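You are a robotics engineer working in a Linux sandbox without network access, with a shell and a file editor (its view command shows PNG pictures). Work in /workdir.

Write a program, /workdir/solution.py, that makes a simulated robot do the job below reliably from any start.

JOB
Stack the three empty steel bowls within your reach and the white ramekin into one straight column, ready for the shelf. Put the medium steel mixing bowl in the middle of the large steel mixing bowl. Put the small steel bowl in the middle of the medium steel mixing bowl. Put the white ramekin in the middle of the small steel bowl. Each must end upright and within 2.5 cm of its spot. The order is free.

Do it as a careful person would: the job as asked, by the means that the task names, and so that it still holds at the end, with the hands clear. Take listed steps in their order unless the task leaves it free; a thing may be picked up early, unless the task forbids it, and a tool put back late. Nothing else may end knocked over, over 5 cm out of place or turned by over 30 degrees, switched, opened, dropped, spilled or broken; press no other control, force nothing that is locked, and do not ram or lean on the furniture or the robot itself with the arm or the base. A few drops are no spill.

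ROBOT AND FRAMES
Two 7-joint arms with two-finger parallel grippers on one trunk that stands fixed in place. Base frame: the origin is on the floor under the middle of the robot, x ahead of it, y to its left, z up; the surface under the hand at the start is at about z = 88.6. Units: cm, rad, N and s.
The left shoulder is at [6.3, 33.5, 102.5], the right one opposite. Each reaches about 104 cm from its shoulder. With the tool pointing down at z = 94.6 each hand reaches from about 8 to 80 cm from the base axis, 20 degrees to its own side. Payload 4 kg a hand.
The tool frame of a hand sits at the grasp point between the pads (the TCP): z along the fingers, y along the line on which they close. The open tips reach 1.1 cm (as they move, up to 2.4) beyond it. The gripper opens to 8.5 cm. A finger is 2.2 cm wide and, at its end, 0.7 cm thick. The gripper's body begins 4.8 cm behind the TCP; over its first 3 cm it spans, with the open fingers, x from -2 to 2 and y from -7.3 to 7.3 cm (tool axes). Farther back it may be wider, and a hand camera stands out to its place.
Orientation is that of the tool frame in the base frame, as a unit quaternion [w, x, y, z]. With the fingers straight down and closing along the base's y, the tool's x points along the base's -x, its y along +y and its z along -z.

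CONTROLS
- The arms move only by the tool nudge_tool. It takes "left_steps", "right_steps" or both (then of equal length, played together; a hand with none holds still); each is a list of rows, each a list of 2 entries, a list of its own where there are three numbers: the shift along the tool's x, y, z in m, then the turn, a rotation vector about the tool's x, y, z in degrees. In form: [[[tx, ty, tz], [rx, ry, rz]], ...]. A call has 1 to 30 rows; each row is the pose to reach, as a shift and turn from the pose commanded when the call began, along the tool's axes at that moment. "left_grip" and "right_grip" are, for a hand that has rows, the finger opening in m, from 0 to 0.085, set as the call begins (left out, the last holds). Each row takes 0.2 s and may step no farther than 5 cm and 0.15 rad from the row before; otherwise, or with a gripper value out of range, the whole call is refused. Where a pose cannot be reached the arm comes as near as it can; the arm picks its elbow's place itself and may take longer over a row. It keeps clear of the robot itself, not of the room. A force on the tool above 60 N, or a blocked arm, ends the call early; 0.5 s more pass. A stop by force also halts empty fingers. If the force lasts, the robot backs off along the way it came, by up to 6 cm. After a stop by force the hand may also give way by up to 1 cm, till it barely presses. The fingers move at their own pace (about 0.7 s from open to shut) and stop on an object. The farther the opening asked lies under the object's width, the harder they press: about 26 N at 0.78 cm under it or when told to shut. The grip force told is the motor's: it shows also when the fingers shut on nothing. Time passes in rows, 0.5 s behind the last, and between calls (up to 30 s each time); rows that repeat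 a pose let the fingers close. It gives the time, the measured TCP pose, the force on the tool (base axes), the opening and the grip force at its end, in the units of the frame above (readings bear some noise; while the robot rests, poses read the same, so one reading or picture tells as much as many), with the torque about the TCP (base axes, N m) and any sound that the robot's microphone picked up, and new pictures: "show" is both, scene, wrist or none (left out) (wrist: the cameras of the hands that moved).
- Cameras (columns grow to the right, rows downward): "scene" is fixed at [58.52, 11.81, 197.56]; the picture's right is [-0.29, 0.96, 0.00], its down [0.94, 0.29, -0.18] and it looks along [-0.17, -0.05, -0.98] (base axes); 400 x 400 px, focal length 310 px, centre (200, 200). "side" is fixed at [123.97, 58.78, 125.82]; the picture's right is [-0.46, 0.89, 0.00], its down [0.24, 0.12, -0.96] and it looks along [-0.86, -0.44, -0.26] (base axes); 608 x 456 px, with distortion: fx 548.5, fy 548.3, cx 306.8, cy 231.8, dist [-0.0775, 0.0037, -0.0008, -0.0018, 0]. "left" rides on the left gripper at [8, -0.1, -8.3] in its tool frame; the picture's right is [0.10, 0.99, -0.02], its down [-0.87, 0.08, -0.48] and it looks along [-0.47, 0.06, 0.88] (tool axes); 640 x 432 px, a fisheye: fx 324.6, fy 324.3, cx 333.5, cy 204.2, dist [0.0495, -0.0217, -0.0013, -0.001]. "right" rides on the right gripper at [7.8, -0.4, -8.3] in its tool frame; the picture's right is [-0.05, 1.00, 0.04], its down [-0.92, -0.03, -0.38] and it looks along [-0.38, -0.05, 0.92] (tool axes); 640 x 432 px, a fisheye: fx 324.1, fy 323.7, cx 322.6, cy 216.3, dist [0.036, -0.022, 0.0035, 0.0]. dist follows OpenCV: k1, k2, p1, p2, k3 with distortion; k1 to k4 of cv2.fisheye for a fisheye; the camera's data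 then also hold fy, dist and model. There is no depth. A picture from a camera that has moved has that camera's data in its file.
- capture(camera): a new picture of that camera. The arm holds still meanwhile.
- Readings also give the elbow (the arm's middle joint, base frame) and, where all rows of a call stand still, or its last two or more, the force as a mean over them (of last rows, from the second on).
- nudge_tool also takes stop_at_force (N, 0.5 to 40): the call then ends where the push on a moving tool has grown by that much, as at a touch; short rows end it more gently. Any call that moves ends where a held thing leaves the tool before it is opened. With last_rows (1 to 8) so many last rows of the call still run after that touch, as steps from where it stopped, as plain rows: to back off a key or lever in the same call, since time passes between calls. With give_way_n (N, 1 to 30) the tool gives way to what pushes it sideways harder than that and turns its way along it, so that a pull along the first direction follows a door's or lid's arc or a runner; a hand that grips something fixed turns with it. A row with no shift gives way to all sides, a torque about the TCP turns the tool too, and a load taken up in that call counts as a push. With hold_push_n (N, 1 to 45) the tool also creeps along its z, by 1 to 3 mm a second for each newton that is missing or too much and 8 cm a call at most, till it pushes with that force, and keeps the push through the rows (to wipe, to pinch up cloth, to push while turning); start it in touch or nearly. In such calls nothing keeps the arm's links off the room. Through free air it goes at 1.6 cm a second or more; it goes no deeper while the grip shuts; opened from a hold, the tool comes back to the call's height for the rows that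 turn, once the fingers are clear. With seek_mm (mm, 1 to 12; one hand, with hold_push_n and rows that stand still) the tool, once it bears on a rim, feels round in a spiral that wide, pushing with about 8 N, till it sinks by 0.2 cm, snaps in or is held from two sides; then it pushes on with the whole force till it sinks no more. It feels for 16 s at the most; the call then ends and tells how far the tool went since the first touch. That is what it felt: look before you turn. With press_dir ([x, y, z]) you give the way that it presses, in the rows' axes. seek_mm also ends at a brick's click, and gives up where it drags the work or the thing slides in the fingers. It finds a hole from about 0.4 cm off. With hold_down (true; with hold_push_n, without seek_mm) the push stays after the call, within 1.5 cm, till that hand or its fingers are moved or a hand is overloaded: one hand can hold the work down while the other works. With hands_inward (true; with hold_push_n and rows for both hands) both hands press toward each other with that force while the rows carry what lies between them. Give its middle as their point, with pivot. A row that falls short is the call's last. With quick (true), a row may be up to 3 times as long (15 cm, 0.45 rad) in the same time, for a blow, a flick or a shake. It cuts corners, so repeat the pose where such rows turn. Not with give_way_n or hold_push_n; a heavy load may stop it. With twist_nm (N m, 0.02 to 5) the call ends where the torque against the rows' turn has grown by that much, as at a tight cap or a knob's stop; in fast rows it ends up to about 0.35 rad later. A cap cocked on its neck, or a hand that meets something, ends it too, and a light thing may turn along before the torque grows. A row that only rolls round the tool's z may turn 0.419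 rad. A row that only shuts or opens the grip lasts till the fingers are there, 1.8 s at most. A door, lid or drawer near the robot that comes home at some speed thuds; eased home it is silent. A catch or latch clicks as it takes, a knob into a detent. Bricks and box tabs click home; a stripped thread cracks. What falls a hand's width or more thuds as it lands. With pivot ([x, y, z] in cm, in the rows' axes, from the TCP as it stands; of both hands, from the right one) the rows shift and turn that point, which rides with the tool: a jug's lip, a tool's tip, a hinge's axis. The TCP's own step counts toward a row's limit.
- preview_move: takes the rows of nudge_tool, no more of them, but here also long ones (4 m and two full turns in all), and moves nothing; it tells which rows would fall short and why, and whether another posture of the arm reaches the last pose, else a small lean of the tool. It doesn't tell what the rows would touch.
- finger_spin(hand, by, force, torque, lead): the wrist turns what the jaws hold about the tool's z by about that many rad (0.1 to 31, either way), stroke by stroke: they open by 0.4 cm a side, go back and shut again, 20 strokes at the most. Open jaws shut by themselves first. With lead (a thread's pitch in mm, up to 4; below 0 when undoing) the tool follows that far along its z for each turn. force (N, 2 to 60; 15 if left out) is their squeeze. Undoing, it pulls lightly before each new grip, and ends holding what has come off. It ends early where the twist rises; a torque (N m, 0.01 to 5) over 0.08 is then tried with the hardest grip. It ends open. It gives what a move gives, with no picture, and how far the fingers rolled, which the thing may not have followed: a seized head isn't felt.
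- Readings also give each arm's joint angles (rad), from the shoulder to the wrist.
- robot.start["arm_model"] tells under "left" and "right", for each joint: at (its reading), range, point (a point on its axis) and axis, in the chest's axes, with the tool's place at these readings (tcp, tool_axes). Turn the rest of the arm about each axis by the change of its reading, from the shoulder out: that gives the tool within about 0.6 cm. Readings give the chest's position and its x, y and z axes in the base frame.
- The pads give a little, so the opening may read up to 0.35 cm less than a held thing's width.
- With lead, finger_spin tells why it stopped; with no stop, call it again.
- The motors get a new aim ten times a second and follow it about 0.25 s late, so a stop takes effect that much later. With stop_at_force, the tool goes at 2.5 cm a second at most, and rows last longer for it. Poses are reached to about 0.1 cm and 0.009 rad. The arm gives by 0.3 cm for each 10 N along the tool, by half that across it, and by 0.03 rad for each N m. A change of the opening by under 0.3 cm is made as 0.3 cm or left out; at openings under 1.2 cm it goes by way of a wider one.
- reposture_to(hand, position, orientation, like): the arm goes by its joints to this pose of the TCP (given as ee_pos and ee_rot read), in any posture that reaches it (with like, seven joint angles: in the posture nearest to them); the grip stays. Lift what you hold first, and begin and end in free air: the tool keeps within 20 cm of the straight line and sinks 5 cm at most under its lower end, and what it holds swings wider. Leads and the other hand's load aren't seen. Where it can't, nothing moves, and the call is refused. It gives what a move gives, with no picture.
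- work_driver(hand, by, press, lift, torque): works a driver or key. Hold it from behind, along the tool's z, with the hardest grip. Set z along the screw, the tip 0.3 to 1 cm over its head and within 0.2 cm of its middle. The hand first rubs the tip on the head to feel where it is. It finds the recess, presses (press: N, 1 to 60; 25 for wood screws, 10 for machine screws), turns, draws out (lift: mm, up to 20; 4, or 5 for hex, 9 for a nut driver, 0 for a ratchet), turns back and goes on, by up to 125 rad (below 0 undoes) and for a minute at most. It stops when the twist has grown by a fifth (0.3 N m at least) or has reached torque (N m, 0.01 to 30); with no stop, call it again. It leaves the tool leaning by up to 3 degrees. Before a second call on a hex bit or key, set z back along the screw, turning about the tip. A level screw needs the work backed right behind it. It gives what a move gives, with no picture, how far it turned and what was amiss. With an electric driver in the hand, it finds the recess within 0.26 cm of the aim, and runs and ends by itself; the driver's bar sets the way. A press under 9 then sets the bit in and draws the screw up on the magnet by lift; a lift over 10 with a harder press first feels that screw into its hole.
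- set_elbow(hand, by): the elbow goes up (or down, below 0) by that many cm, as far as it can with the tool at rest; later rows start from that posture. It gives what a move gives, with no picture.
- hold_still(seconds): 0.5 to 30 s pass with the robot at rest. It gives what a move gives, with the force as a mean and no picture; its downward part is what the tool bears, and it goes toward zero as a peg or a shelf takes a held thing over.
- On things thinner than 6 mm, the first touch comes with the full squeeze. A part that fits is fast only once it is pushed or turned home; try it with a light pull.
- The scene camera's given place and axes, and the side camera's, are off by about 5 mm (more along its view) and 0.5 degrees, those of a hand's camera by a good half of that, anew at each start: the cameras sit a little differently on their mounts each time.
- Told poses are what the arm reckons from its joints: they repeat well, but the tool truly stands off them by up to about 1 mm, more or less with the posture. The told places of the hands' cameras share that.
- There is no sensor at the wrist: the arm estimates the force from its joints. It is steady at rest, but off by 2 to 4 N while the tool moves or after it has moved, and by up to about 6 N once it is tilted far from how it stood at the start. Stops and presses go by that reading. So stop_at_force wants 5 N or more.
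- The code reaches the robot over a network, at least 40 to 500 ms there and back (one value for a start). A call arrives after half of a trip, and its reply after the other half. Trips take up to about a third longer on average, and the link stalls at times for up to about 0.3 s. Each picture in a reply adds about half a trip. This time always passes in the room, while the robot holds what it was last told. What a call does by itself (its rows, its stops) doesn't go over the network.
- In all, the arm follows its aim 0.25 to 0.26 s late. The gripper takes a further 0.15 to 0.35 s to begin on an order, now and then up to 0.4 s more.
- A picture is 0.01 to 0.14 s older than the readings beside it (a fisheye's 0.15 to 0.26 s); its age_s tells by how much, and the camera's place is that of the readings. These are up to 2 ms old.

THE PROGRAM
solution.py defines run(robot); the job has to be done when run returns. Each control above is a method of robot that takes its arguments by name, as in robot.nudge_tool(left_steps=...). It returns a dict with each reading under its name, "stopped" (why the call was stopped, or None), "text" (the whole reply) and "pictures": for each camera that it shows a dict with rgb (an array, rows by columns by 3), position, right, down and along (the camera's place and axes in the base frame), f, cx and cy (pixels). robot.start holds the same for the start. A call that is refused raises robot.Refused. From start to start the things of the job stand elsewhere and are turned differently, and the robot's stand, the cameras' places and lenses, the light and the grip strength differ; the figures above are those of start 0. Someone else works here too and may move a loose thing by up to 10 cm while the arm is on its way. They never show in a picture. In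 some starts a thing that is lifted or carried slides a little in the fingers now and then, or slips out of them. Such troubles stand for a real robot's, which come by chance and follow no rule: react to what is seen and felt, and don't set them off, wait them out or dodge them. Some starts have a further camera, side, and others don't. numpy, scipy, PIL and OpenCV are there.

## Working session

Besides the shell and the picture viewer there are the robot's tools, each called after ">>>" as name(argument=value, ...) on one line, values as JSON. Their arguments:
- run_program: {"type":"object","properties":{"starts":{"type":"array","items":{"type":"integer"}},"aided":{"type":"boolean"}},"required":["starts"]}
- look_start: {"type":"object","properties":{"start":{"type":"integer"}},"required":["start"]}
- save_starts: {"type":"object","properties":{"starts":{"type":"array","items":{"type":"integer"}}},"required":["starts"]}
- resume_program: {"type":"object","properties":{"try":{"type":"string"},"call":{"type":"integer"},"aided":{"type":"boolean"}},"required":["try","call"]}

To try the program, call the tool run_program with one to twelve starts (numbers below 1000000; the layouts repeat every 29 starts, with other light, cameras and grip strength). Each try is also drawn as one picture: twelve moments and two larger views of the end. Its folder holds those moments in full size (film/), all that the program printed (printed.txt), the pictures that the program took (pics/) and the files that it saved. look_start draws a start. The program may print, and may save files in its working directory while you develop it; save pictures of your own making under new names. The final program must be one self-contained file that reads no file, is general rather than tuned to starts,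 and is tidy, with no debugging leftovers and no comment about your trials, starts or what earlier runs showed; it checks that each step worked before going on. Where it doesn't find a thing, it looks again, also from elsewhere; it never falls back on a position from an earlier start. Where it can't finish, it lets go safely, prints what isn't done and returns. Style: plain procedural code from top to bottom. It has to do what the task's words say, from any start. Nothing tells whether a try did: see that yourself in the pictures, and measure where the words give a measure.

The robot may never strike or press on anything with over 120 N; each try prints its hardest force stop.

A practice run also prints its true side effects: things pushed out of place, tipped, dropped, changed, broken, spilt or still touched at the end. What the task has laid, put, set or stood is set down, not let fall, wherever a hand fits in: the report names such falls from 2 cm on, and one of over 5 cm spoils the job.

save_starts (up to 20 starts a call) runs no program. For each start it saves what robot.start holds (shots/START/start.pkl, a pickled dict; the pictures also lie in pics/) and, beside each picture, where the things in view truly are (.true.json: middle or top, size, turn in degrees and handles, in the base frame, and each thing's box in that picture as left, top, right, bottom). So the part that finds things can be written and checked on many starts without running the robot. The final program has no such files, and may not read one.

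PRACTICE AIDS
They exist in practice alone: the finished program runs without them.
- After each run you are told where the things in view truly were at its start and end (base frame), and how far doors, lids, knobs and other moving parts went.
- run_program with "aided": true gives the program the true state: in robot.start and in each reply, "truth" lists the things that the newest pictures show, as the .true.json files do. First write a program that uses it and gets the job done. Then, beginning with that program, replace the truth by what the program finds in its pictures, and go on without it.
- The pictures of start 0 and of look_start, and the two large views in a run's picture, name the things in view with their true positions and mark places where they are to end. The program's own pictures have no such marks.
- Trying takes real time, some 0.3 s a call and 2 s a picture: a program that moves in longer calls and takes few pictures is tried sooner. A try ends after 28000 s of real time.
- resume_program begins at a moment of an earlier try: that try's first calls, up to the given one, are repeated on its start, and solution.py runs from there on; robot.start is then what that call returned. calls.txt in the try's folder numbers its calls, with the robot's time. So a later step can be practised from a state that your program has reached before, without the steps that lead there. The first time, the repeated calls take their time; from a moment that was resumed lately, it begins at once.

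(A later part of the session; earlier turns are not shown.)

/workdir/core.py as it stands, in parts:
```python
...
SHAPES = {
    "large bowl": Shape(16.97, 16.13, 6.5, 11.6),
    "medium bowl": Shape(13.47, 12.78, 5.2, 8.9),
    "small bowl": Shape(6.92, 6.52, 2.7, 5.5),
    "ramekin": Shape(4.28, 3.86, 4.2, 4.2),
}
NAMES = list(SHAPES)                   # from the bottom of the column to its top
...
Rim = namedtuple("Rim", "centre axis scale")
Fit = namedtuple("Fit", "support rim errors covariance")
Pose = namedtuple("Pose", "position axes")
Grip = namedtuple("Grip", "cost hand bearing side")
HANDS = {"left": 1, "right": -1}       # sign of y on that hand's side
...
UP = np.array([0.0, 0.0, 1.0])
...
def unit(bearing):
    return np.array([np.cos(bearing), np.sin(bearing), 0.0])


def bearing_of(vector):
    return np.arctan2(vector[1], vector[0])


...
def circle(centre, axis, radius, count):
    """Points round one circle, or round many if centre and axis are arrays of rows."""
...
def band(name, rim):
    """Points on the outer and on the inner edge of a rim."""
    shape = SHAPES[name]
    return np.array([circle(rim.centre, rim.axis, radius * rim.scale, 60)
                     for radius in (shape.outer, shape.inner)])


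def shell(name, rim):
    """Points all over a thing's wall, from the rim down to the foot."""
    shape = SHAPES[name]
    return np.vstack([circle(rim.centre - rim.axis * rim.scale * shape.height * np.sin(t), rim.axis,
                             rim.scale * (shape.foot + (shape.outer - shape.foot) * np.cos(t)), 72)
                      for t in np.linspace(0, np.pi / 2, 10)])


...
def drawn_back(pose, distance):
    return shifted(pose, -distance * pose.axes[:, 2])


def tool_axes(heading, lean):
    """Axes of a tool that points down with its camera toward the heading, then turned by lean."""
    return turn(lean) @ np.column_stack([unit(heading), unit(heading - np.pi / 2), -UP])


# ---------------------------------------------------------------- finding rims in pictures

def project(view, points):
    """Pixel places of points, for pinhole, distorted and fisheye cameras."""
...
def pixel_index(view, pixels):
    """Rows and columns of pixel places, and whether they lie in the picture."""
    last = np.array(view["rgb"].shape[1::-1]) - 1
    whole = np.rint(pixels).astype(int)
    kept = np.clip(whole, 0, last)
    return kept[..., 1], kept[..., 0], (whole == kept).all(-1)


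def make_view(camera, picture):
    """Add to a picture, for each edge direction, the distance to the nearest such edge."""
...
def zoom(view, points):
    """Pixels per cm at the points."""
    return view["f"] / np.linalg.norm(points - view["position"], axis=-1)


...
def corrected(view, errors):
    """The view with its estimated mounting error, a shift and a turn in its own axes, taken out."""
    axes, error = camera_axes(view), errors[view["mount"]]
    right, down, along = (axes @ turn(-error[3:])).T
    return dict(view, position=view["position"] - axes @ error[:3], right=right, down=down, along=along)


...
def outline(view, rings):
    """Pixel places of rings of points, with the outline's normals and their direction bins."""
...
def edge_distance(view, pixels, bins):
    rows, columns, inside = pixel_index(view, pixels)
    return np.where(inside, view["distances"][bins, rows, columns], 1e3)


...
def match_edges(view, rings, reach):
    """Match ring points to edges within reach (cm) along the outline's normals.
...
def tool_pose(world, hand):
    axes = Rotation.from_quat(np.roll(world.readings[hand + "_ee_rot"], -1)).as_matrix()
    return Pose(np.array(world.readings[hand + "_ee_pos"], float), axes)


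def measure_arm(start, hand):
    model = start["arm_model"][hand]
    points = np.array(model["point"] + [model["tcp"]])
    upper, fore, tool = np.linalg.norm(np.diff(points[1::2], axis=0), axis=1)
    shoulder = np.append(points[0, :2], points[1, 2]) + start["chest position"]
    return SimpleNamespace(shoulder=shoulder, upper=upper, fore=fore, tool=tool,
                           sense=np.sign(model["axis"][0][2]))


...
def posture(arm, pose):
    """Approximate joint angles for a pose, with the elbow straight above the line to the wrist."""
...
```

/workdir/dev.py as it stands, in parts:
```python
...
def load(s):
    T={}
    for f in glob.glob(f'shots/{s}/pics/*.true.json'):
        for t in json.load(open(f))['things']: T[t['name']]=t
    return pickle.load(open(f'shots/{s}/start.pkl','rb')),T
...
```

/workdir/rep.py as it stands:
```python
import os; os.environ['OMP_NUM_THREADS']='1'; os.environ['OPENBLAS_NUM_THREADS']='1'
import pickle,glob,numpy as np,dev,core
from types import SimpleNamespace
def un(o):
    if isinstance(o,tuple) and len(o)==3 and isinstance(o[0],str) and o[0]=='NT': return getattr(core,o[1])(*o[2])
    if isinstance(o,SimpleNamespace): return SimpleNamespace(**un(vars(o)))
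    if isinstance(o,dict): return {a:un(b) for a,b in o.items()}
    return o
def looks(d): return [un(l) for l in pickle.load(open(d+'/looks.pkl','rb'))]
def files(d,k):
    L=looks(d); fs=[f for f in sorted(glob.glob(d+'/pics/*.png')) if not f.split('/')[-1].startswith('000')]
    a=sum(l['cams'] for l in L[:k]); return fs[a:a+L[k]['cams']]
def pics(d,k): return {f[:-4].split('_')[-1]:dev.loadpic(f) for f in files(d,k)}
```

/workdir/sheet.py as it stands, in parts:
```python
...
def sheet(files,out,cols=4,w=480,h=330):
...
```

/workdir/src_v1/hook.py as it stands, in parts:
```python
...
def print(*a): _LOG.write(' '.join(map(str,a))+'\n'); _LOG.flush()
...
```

```bash
cd /workdir && cat > fp5.py <<'E'
import rep,core,sys,glob,pickle,numpy as np,dev,itertools,cv2
from types import SimpleNamespace
from scipy.ndimage import map_coordinates
R=pickle.load(open('fp2.pkl','rb'))
def hand_spheres(pose,opening):
    h=opening/2
    s=np.array([[0,y*side,z,r] for side in(1,-1) for y,z,r in ((h+.45,1.6,.7),(h+.7,0,.9),(h+1.3,-1.4,1.1),(h+2.2,-2.8,1.2),(h/2+3.7,-5,1.6),(h/4+5,-7.3,1.8))]+[[0,0,-9,4.2],[0,0,-14,4.5]])
    return np.c_[pose.position+s[:,:3]@pose.axes.T,s[:,3]]
def hidden(view,points,sp):
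    rays,c=points-view['position'],sp[:,:3]-view['position']; L=np.linalg.norm(rays,axis=1)[:,None]; al=rays@c.T/L; r=sp[:,3]
    return (((c**2).sum(1)-al**2<r**2)&(al>r)&(al<L-r)).any(1)
for d,G in itertools.groupby(R,lambda r:r['d']):
  LL=rep.looks(d)
  for k,g in itertools.groupby(G,lambda r:r['k']):
    P=rep.pics(d,k); V=[core.make_view(c,P[c]) for c in core.CAMERAS if c in P]
    w=SimpleNamespace(**LL[k]['pre']); rob=[]
    for h,arm in w.arms.items():
        p=core.tool_pose(w,h); rob.append(hand_spheres(p,w.readings[h+'_width']))
        J=[arm.shoulder-[0,0,28],arm.shoulder,np.array(w.readings[h+'_elbow']),core.drawn_back(p,arm.tool).position,core.drawn_back(p,15).position]
        for a,b in zip(J,J[1:]): rob.append(np.c_[np.linspace(a,b,10),np.full(10,4.7)])
    GR=[]
    for v in V:
        im=cv2.GaussianBlur(np.sqrt(v['rgb'].astype(np.float32).mean(2)+30),(0,0),0.8); GR.append((cv2.Scharr(im,-1,1,0)/32,cv2.Scharr(im,-1,0,1)/32,im))
    for r in g:
        sp=np.vstack(rob+[np.c_[core.shell(n,rm),np.full(720,0.7)] for n,rm in LL[k]['rims'].items() if n!=r['n']])
        rim=core.Rim(*r['rim']); rings=core.band(r['n'],rim); F=[];X=[];VI=[];MS=[];PR=[]
        for v,gr_ in zip(V,GR):
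            v=core.corrected(v,r['errors'])
            m,gr,f=core.match_edges(v,rings,0.12)
            A=gr[f]; nz=1.2+0.1*core.zoom(v,rim.centre); sh=np.linalg.solve(A.T@A/nz**2+np.eye(3)/0.12**2,A.T@m[f]/nz**2)
            m,gr,f=core.match_edges(v,rings+sh,0.08)
            F.append(f); MS.append(m)
            px,an,b=core.outline(v,rings+sh); X.append(core.edge_distance(v,px,(b+6)%12)<1.5)
            rows,cols,ins=core.pixel_index(v,core.project(v,rings.mean(0))); VI.append(ins&~hidden(v,rings.mean(0),sp))
            PR.append([map_coordinates(a,[px[...,1],px[...,0]],order=1) for a in gr_]+[an])
        r.update(F=np.array(F),X=np.array(X),V=np.array(VI),M=np.array(MS,np.float32),PR=np.array(PR,np.float32))
pickle.dump(R,open('fp5.pkl','wb'))
E
time python3 fp5.py
cat > fp6.py <<'E'
import core,pickle,numpy as np,itertools
from scipy.ndimage import minimum_filter1d as mn_, maximum_filter1d as mx_, uniform_filter1d as un_
R=pickle.load(open('fp5.pkl','rb'))
def er(F,n): return mn_(F,n,-1,mode='wrap')
def op(F,n): return mx_(er(F,n),n,-1,mode='wrap')
def al(r,tol):
    gx,gy,_,an=r['PR'].transpose(1,0,2,3); return r['F']&(np.abs(np.sin(np.arctan2(gy,gx)-an))<tol)
def sc(s,v,mode):
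    v=np.maximum(v,s)
    if mode==0: return s.sum()/max(v.sum(),2.0)
    if mode==1: return s.sum()/(v.sum()+0.7)
    o=np.argsort(s)[:-1]
    if mode==2: return s[o].sum()/(v[o].sum()+0.3)
    if mode==3: return (s[o].sum()+.3*s.max())/(v[o].sum()+0.6)
FE={'mean3':lambda r:er(r['F'],3).mean((1,2)),'any3':lambda r:er(r['F'],3).any(1).mean(1),'anyop9':lambda r:op(r['F'],9).any(1).mean(1),
'al.2':lambda r:er(al(r,.2).any(1),3).mean(1),'al.2op7':lambda r:op(al(r,.2).any(1),7).mean(1),'al.15op5':lambda r:op(al(r,.15).any(1),5).mean(1),'al.25op9':lambda r:op(al(r,.25).any(1),9).mean(1),'al.25s':lambda r:op(al(r,.25),5).any(1).mean(1)}
for fn,fe in FE.items():
  for r in R: r['s']=fe(r); r['v']=r['V'].mean(1)
  for sel in ([0,1,2,3],[0,2,3]):
   for mode in (1,3):
    o=f'{fn:8s} {len(sel)} m{mode}'
    for n in core.NAMES:
        T=[];F=[];D=[]
        for key,g in itertools.groupby([r for r in R if r['n']==n],lambda r:(r['d'],r['k'])):
            g=list(g); f_=lambda r:sc(r['s'][sel],r['v'][sel],mode)
            t=max([f_(r) for r in g if r['err']<1],default=None); f=max([f_(r) for r in g if r['err']>2],default=0)
            F.append(f)
            if t is not None: T.append(t); D.append(t-f)
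        o+=' | %s T %.2f %.2f %.2f F %.2f %.2f D %.2f'%(n[0],min(T),np.percentile(T,5),np.median(T),np.percentile(F,97),max(F),min(D))
    print(o)
E
python3 fp6.py
```

```text
mean3    4 m1 | l T 0.23 0.33 0.43 F 0.28 0.32 D 0.09 | m T 0.30 0.39 0.51 F 0.33 0.38 D 0.05 | s T 0.30 0.34 0.45 F 0.30 0.39 D 0.03 | r T 0.40 0.44 0.52 F 0.37 0.49 D 0.02
mean3    4 m3 | l T 0.20 0.32 0.44 F 0.23 0.25 D 0.13 | m T 0.28 0.40 0.53 F 0.30 0.36 D 0.06 | s T 0.27 0.33 0.46 F 0.25 0.38 D 0.04 | r T 0.38 0.43 0.55 F 0.39 0.47 D 0.01
mean3    3 m1 | l T 0.14 0.23 0.36 F 0.17 0.24 D 0.10 | m T 0.23 0.32 0.44 F 0.27 0.35 D 0.07 | s T 0.24 0.29 0.42 F 0.27 0.38 D 0.02 | r T 0.30 0.36 0.49 F 0.39 0.56 D -0.14
mean3    3 m3 | l T 0.12 0.21 0.37 F 0.14 0.24 D 0.08 | m T 0.16 0.32 0.44 F 0.25 0.36 D 0.07 | s T 0.14 0.24 0.42 F 0.20 0.36 D -0.01 | r T 0.22 0.34 0.50 F 0.37 0.64 D -0.15
any3     4 m1 | l T 0.42 0.53 0.64 F 0.43 0.46 D 0.13 | m T 0.41 0.58 0.70 F 0.51 0.60 D -0.00 | s T 0.36 0.44 0.60 F 0.40 0.55 D 0.04 | r T 0.51 0.58 0.68 F 0.51 0.57 D 0.07
any3     4 m3 | l T 0.36 0.51 0.67 F 0.38 0.41 D 0.18 | m T 0.39 0.60 0.74 F 0.51 0.60 D -0.00 | s T 0.35 0.44 0.62 F 0.35 0.54 D -0.06 | r T 0.52 0.59 0.72 F 0.53 0.60 D 0.06
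any3     3 m1 | l T 0.25 0.38 0.57 F 0.29 0.43 D 0.16 | m T 0.30 0.49 0.62 F 0.44 0.49 D -0.00 | s T 0.30 0.38 0.57 F 0.38 0.53 D -0.01 | r T 0.40 0.50 0.64 F 0.51 0.65 D -0.13
any3     3 m3 | l T 0.20 0.35 0.58 F 0.24 0.39 D 0.14 | m T 0.22 0.47 0.65 F 0.44 0.55 D 0.04 | s T 0.19 0.32 0.59 F 0.31 0.51 D -0.14 | r T 0.30 0.51 0.67 F 0.52 0.70 D -0.12
anyop9   4 m1 | l T 0.26 0.40 0.58 F 0.37 0.43 D 0.07 | m T 0.39 0.51 0.66 F 0.41 0.48 D 0.00 | s T 0.22 0.36 0.55 F 0.37 0.50 D -0.09 | r T 0.43 0.52 0.66 F 0.44 0.57 D 0.00
anyop9   4 m3 | l T 0.19 0.38 0.59 F 0.30 0.36 D 0.12 | m T 0.36 0.50 0.69 F 0.34 0.44 D 0.02 | s T 0.19 0.33 0.56 F 0.28 0.48 D 0.04 | r T 0.40 0.49 0.70 F 0.39 0.53 D 0.04
anyop9   3 m1 | l T 0.09 0.26 0.50 F 0.22 0.46 D 0.09 | m T 0.27 0.42 0.58 F 0.35 0.42 D 0.02 | s T 0.11 0.33 0.52 F 0.37 0.50 D -0.18 | r T 0.29 0.44 0.62 F 0.45 0.67 D -0.27
anyop9   3 m3 | l T 0.04 0.17 0.49 F 0.13 0.41 D 0.04 | m T 0.21 0.35 0.60 F 0.27 0.54 D 0.09 | s T 0.09 0.19 0.51 F 0.25 0.50 D -0.06 | r T 0.24 0.40 0.65 F 0.41 0.72 D -0.25
al.2     4 m1 | l T 0.37 0.48 0.61 F 0.38 0.42 D 0.15 | m T 0.37 0.50 0.65 F 0.44 0.50 D 0.01 | s T 0.25 0.34 0.50 F 0.32 0.48 D -0.04 | r T 0.38 0.44 0.56 F 0.36 0.50 D 0.03
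al.2     4 m3 | l T 0.30 0.47 0.64 F 0.32 0.40 D 0.19 | m T 0.35 0.50 0.68 F 0.39 0.46 D 0.04 | s T 0.23 0.32 0.50 F 0.26 0.44 D -0.01 | r T 0.36 0.43 0.58 F 0.37 0.43 D 0.13
al.2     3 m1 | l T 0.19 0.34 0.54 F 0.26 0.37 D 0.16 | m T 0.27 0.42 0.59 F 0.38 0.46 D 0.01 | s T 0.20 0.29 0.50 F 0.34 0.48 D -0.05 | r T 0.28 0.38 0.55 F 0.39 0.54 D -0.16
al.2     3 m3 | l T 0.16 0.29 0.55 F 0.22 0.34 D 0.11 | m T 0.22 0.38 0.60 F 0.37 0.50 D 0.07 | s T 0.13 0.22 0.49 F 0.23 0.43 D -0.08 | r T 0.19 0.38 0.56 F 0.36 0.61 D -0.12
al.2op7  4 m1 | l T 0.34 0.49 0.64 F 0.37 0.47 D 0.10 | m T 0.29 0.51 0.68 F 0.45 0.52 D 0.03 | s T 0.21 0.33 0.51 F 0.33 0.52 D -0.09 | r T 0.36 0.43 0.59 F 0.38 0.50 D 0.02
al.2op7  4 m3 | l T 0.23 0.45 0.67 F 0.31 0.45 D 0.14 | m T 0.18 0.49 0.71 F 0.40 0.49 D 0.06 | s T 0.18 0.29 0.50 F 0.26 0.48 D -0.07 | r T 0.33 0.42 0.61 F 0.31 0.44 D 0.11
al.2op7  3 m1 | l T 0.10 0.32 0.56 F 0.24 0.40 D 0.10 | m T 0.30 0.44 0.61 F 0.39 0.45 D 0.04 | s T 0.15 0.30 0.50 F 0.36 0.50 D -0.13 | r T 0.23 0.39 0.57 F 0.41 0.60 D -0.27
al.2op7  3 m3 | l T 0.05 0.26 0.55 F 0.20 0.34 D -0.02 | m T 0.22 0.35 0.62 F 0.35 0.52 D 0.06 | s T 0.10 0.20 0.49 F 0.24 0.44 D -0.08 | r T 0.16 0.36 0.58 F 0.33 0.67 D -0.26
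al.15op5 4 m1 | l T 0.34 0.45 0.62 F 0.36 0.39 D 0.14 | m T 0.36 0.49 0.66 F 0.41 0.52 D 0.02 | s T 0.17 0.27 0.48 F 0.33 0.47 D -0.06 | r T 0.27 0.39 0.53 F 0.34 0.44 D 0.05
al.15op5 4 m3 | l T 0.23 0.43 0.64 F 0.30 0.34 D 0.11 | m T 0.33 0.48 0.68 F 0.36 0.49 D 0.06 | s T 0.15 0.24 0.46 F 0.23 0.43 D -0.09 | r T 0.23 0.40 0.53 F 0.30 0.40 D 0.05
al.15op5 3 m1 | l T 0.11 0.32 0.54 F 0.24 0.35 D 0.08 | m T 0.30 0.43 0.59 F 0.33 0.43 D 0.02 | s T 0.14 0.24 0.46 F 0.33 0.45 D -0.10 | r T 0.22 0.32 0.52 F 0.36 0.51 D -0.12
al.15op5 3 m3 | l T 0.10 0.26 0.55 F 0.19 0.34 D 0.08 | m T 0.22 0.36 0.61 F 0.32 0.44 D -0.03 | s T 0.08 0.17 0.45 F 0.21 0.38 D -0.19 | r T 0.13 0.31 0.51 F 0.31 0.61 D -0.22
al.25op9 4 m1 | l T 0.29 0.47 0.65 F 0.38 0.47 D 0.08 | m T 0.36 0.52 0.68 F 0.47 0.56 D 0.04 | s T 0.22 0.33 0.52 F 0.35 0.52 D -0.08 | r T 0.35 0.45 0.62 F 0.40 0.50 D 0.01
al.25op9 4 m3 | l T 0.20 0.43 0.68 F 0.32 0.45 D 0.07 | m T 0.28 0.50 0.71 F 0.42 0.56 D 0.03 | s T 0.17 0.27 0.52 F 0.26 0.48 D -0.02 | r T 0.33 0.42 0.64 F 0.34 0.45 D 0.11
al.25op9 3 m1 | l T 0.09 0.30 0.57 F 0.25 0.45 D 0.04 | m T 0.31 0.43 0.61 F 0.42 0.52 D -0.01 | s T 0.08 0.29 0.51 F 0.37 0.56 D -0.22 | r T 0.24 0.43 0.60 F 0.41 0.54 D -0.29
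al.25op9 3 m3 | l T 0.04 0.20 0.56 F 0.20 0.41 D 0.02 | m T 0.21 0.33 0.62 F 0.40 0.57 D -0.03 | s T 0.07 0.17 0.50 F 0.25 0.53 D -0.09 | r T 0.17 0.38 0.62 F 0.36 0.63 D -0.28
al.25s   4 m1 | l T 0.39 0.48 0.65 F 0.38 0.44 D 0.12 | m T 0.38 0.53 0.69 F 0.47 0.59 D -0.01 | s T 0.25 0.38 0.56 F 0.36 0.57 D -0.07 | r T 0.38 0.51 0.63 F 0.43 0.50 D 0.09
al.25s   4 m3 | l T 0.30 0.46 0.68 F 0.31 0.39 D 0.19 | m T 0.35 0.52 0.73 F 0.44 0.58 D 0.01 | s T 0.23 0.35 0.56 F 0.30 0.55 D -0.01 | r T 0.34 0.49 0.67 F 0.42 0.47 D 0.14
al.25s   3 m1 | l T 0.18 0.34 0.57 F 0.27 0.44 D 0.16 | m T 0.26 0.46 0.62 F 0.40 0.46 D 0.02 | s T 0.14 0.34 0.54 F 0.37 0.55 D -0.15 | r T 0.31 0.44 0.60 F 0.44 0.60 D -0.12
al.25s   3 m3 | l T 0.12 0.28 0.58 F 0.20 0.41 D 0.06 | m T 0.18 0.40 0.64 F 0.37 0.54 D 0.01 | s T 0.11 0.24 0.54 F 0.26 0.53 D -0.16 | r T 0.20 0.41 0.64 F 0.42 0.67 D -0.15
real	1m40.130s
user	1m39.910s
sys	0m1.200s
```

```bash
cd /workdir && cat > w1.py <<'E'
import rep,core,numpy as np,dev
from core import *
from types import SimpleNamespace
src=open('fp5.py').read(); exec(src[src.index('def hand_spheres'):src.index('for d,G in')])
S=[dev.load(s) for s in range(20)]
st=S[0][0]; print(np.round(st['arm_model']['left']['range'],2).tolist()); print(vars(measure_arm(st,'left')))
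def ev(hand,pose):
    out=[];Z=[]
    for st,T in S:
        w=SimpleNamespace(readings=st); p0=tool_pose(w,hand); c=st['pictures'][hand]; Rr=pose.axes@p0.axes.T
        v=dict(c,position=pose.position+Rr@(c['position']-p0.position),**{k:Rr@c[k] for k in('right','down','along')})
        o=[]
        for n in NAMES:
            t=T[dev.N[n]]; pts=circle(np.array(t['centre'])+UP*SHAPES[n].height/2,UP,SHAPES[n].outer,60)
            o.append((pixel_index(v,project(v,pts))[2]&~hidden(v,pts,hand_spheres(pose,8.5)[:12])).mean())
        out.append(o)
    return np.mean(out,0).round(2),np.min(out,0).round(2),np.round(posture(measure_arm(st,hand),pose),1)[3:]
for hand,sg in HANDS.items():
    for x,y,h in((36,42,35),(36,55,35),(46,45,40)):
        pos=np.array([x,sg*y,89+h]); hd=np.clip(bearing_of(np.array([60,0,0])-pos),-.7,.7)
        print(hand,x,y,h,'old',*ev(hand,Pose(pos,tool_axes(hd,.75*unit(hd-np.pi/2)))))
        res=[]
        for hd in np.radians([-90,-45,0,45,90,120]):
            for ld in np.radians([20,45,70,90]):
                for lean in (.4,.6,.8,1.0):
                    m,mn,q=ev(hand,Pose(pos,tool_axes(sg*hd,lean*unit(-sg*ld-np.pi/2))))
                    if abs(q[2])<1.95 and abs(q[3])<2.4: res.append((-(m.sum()+mn.sum()),round(np.degrees(hd)),round(np.degrees(ld)),lean,m,mn,q))
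        for r in sorted(res,key=lambda r:r[0])[:4]: print('    ',*r[1:])
E
python3 w1.py
```

```text
[[-3.05, 3.05], [-2.2, 2.2], [-3.05, 3.05], [0.03, 2.53], [-3.05, 3.05], [-2.04, 2.04], [-3.05, 3.05]]
{'shoulder': array([  6.02,  33.  , 102.48]), 'upper': np.float64(42.08483456068231), 'fore': np.float64(31.4392509452754), 'tool': np.float64(30.95028755924571), 'sense': np.float64(-1.0)}
left 36 42 35 old [0.78 0.9  0.99 1.  ] [0.4  0.48 0.9  1.  ] [ 1.6 -0.8  1.7  1.6]
     -45 45 1.0 [1.   1.   0.97 1.  ] [1.   1.   0.72 1.  ] [ 1.7 -0.9  1.8  1.9]
     90 45 0.4 [0.99 0.95 1.   1.  ] [0.77 0.88 1.   1.  ] [ 1.4 -0.4  1.8 -1. ]
     90 45 0.6 [1.   1.   0.98 0.98] [1.   1.   0.67 0.82] [ 1.5 -0.6  1.8 -0.8]
     45 45 0.8 [0.97 0.96 0.99 1.  ] [0.9  0.63 0.9  1.  ] [ 1.6 -0.8  1.8  0.2]
left 36 55 35 old [0.68 0.73 0.99 1.  ] [0.28 0.2  0.87 1.  ] [ 1.3 -0.7  1.9  1.8]
     -45 45 1.0 [1.   1.   0.96 1.  ] [1.   1.   0.82 1.  ] [ 1.4 -0.9  1.9  1.9]
     45 45 1.0 [1.   1.   0.96 1.  ] [1.   1.   0.68 1.  ] [ 1.4 -0.9  1.9  0.4]
     45 45 0.8 [0.9  1.   0.99 1.  ] [0.85 1.   0.87 1.  ] [ 1.3 -0.8  1.9  0.3]
     120 45 0.8 [0.98 1.   0.98 1.  ] [0.9  1.   0.68 1.  ] [ 1.3 -0.8  1.9 -1.1]
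left 46 45 40 old [0.95 0.99 0.92 1.  ] [0.67 0.78 0.63 1.  ] [ 1.2 -0.8  1.7  1.4]
     45 45 0.6 [0.85 1.   0.96 1.  ] [0.67 1.   0.8  1.  ] [ 1.1 -0.6  1.8 -0.2]
     -45 45 0.8 [0.96 1.   0.91 1.  ] [0.67 1.   0.63 1.  ] [ 1.2 -0.8  1.8  1.5]
     45 45 0.8 [1.   1.   0.88 0.98] [0.95 1.   0.67 0.68] [ 1.2 -0.8  1.8 -0.1]
     0 45 1.0 [0.83 1.   0.98 0.99] [0.65 1.   0.82 0.88] [ 1.4 -1.   1.7  0.8]
right 36 42 35 old [0.98 0.44 0.98 1.  ] [0.9  0.   0.65 1.  ] [ 1.6 -0.8  1.7  1.6]
     45 45 0.8 [0.92 1.   1.   1.  ] [0.72 1.   1.   1.  ] [ 1.6 -0.8  1.8  0.2]
     -45 45 1.0 [0.95 0.99 1.   1.  ] [0.87 0.82 1.   1.  ] [ 1.7 -0.9  1.8  1.9]
     45 45 1.0 [0.9 1.  1.  1. ] [0.7 1.  1.  1. ] [ 1.7 -0.9  1.8  0.3]
     120 45 0.8 [0.91 1.   1.   1.  ] [0.68 1.   1.   1.  ] [ 1.6 -0.8  1.8 -1.2]
right 36 55 35 old [0.93 0.31 0.93 1.  ] [0.68 0.   0.37 1.  ] [ 1.3 -0.7  1.9  1.8]
     120 45 0.8 [1. 1. 1. 1.] [1. 1. 1. 1.] [ 1.3 -0.8  1.9 -1.1]
     45 45 0.8 [0.99 1.   1.   1.  ] [0.93 1.   1.   1.  ] [ 1.3 -0.8  1.9  0.3]
     45 45 1.0 [0.98 1.   1.   1.  ] [0.93 1.   1.   1.  ] [ 1.4 -0.9  1.9  0.4]
     120 45 1.0 [0.98 1.   1.   1.  ] [0.8 1.  1.  1. ] [ 1.4 -0.9  1.9 -1. ]
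right 46 45 40 old [0.95 0.8  1.   1.  ] [0.92 0.4  1.   1.  ] [ 1.2 -0.8  1.7  1.4]
     45 45 0.8 [0.93 1.   1.   1.  ] [0.87 1.   1.   1.  ] [ 1.2 -0.8  1.8 -0.1]
     -45 45 1.0 [0.91 1.   1.   1.  ] [0.75 1.   1.   1.  ] [ 1.4 -1.   1.7  1.6]
     45 45 0.6 [0.97 0.95 1.   1.  ] [0.9  0.78 1.   1.  ] [ 1.1 -0.6  1.8 -0.2]
     45 45 1.0 [0.88 1.   1.   0.99] [0.82 1.   1.   0.78] [ 1.4 -1.   1.7  0. ]
```

```bash
cd /workdir && cat > v4.py <<'E'
import rep,core,numpy as np,dev,cv2,sheet
from core import *
d='runs/006_start8'; L=rep.looks(d); ims=[]
for k,cam,n in((1,'side','medium bowl'),(1,'side','large bowl'),(3,'left','medium bowl'),(0,'side','small bowl')):
    P=rep.pics(d,k); v=corrected(make_view(cam,P[cam]),L[k+1]['pre']['errors']); rim=L[k]['rims'][n]; s=SHAPES[n]
    uv=project(v,shell(n,rim)); m=(uv.min(0)+uv.max(0))/2; h=np.ptp(uv,axis=0).max()*0.6; S=800
    kk=S/(2*h); M=np.array([[kk,0,S/2-kk*m[0]],[0,kk,300-kk*m[1]]]); im=cv2.warpAffine((255*(v['rgb']/255)**.6).astype(np.uint8),M,(S,600),flags=cv2.INTER_CUBIC)
    cv2.polylines(im,[cv2.convexHull(np.int32(uv*kk+M[:,2]))],True,(0,255,0),1)
    ims.append(im)
sheet.sheet(ims,'pics/a.png',2,800,600)
E
python3 v4.py
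```

```text
(no output)
```

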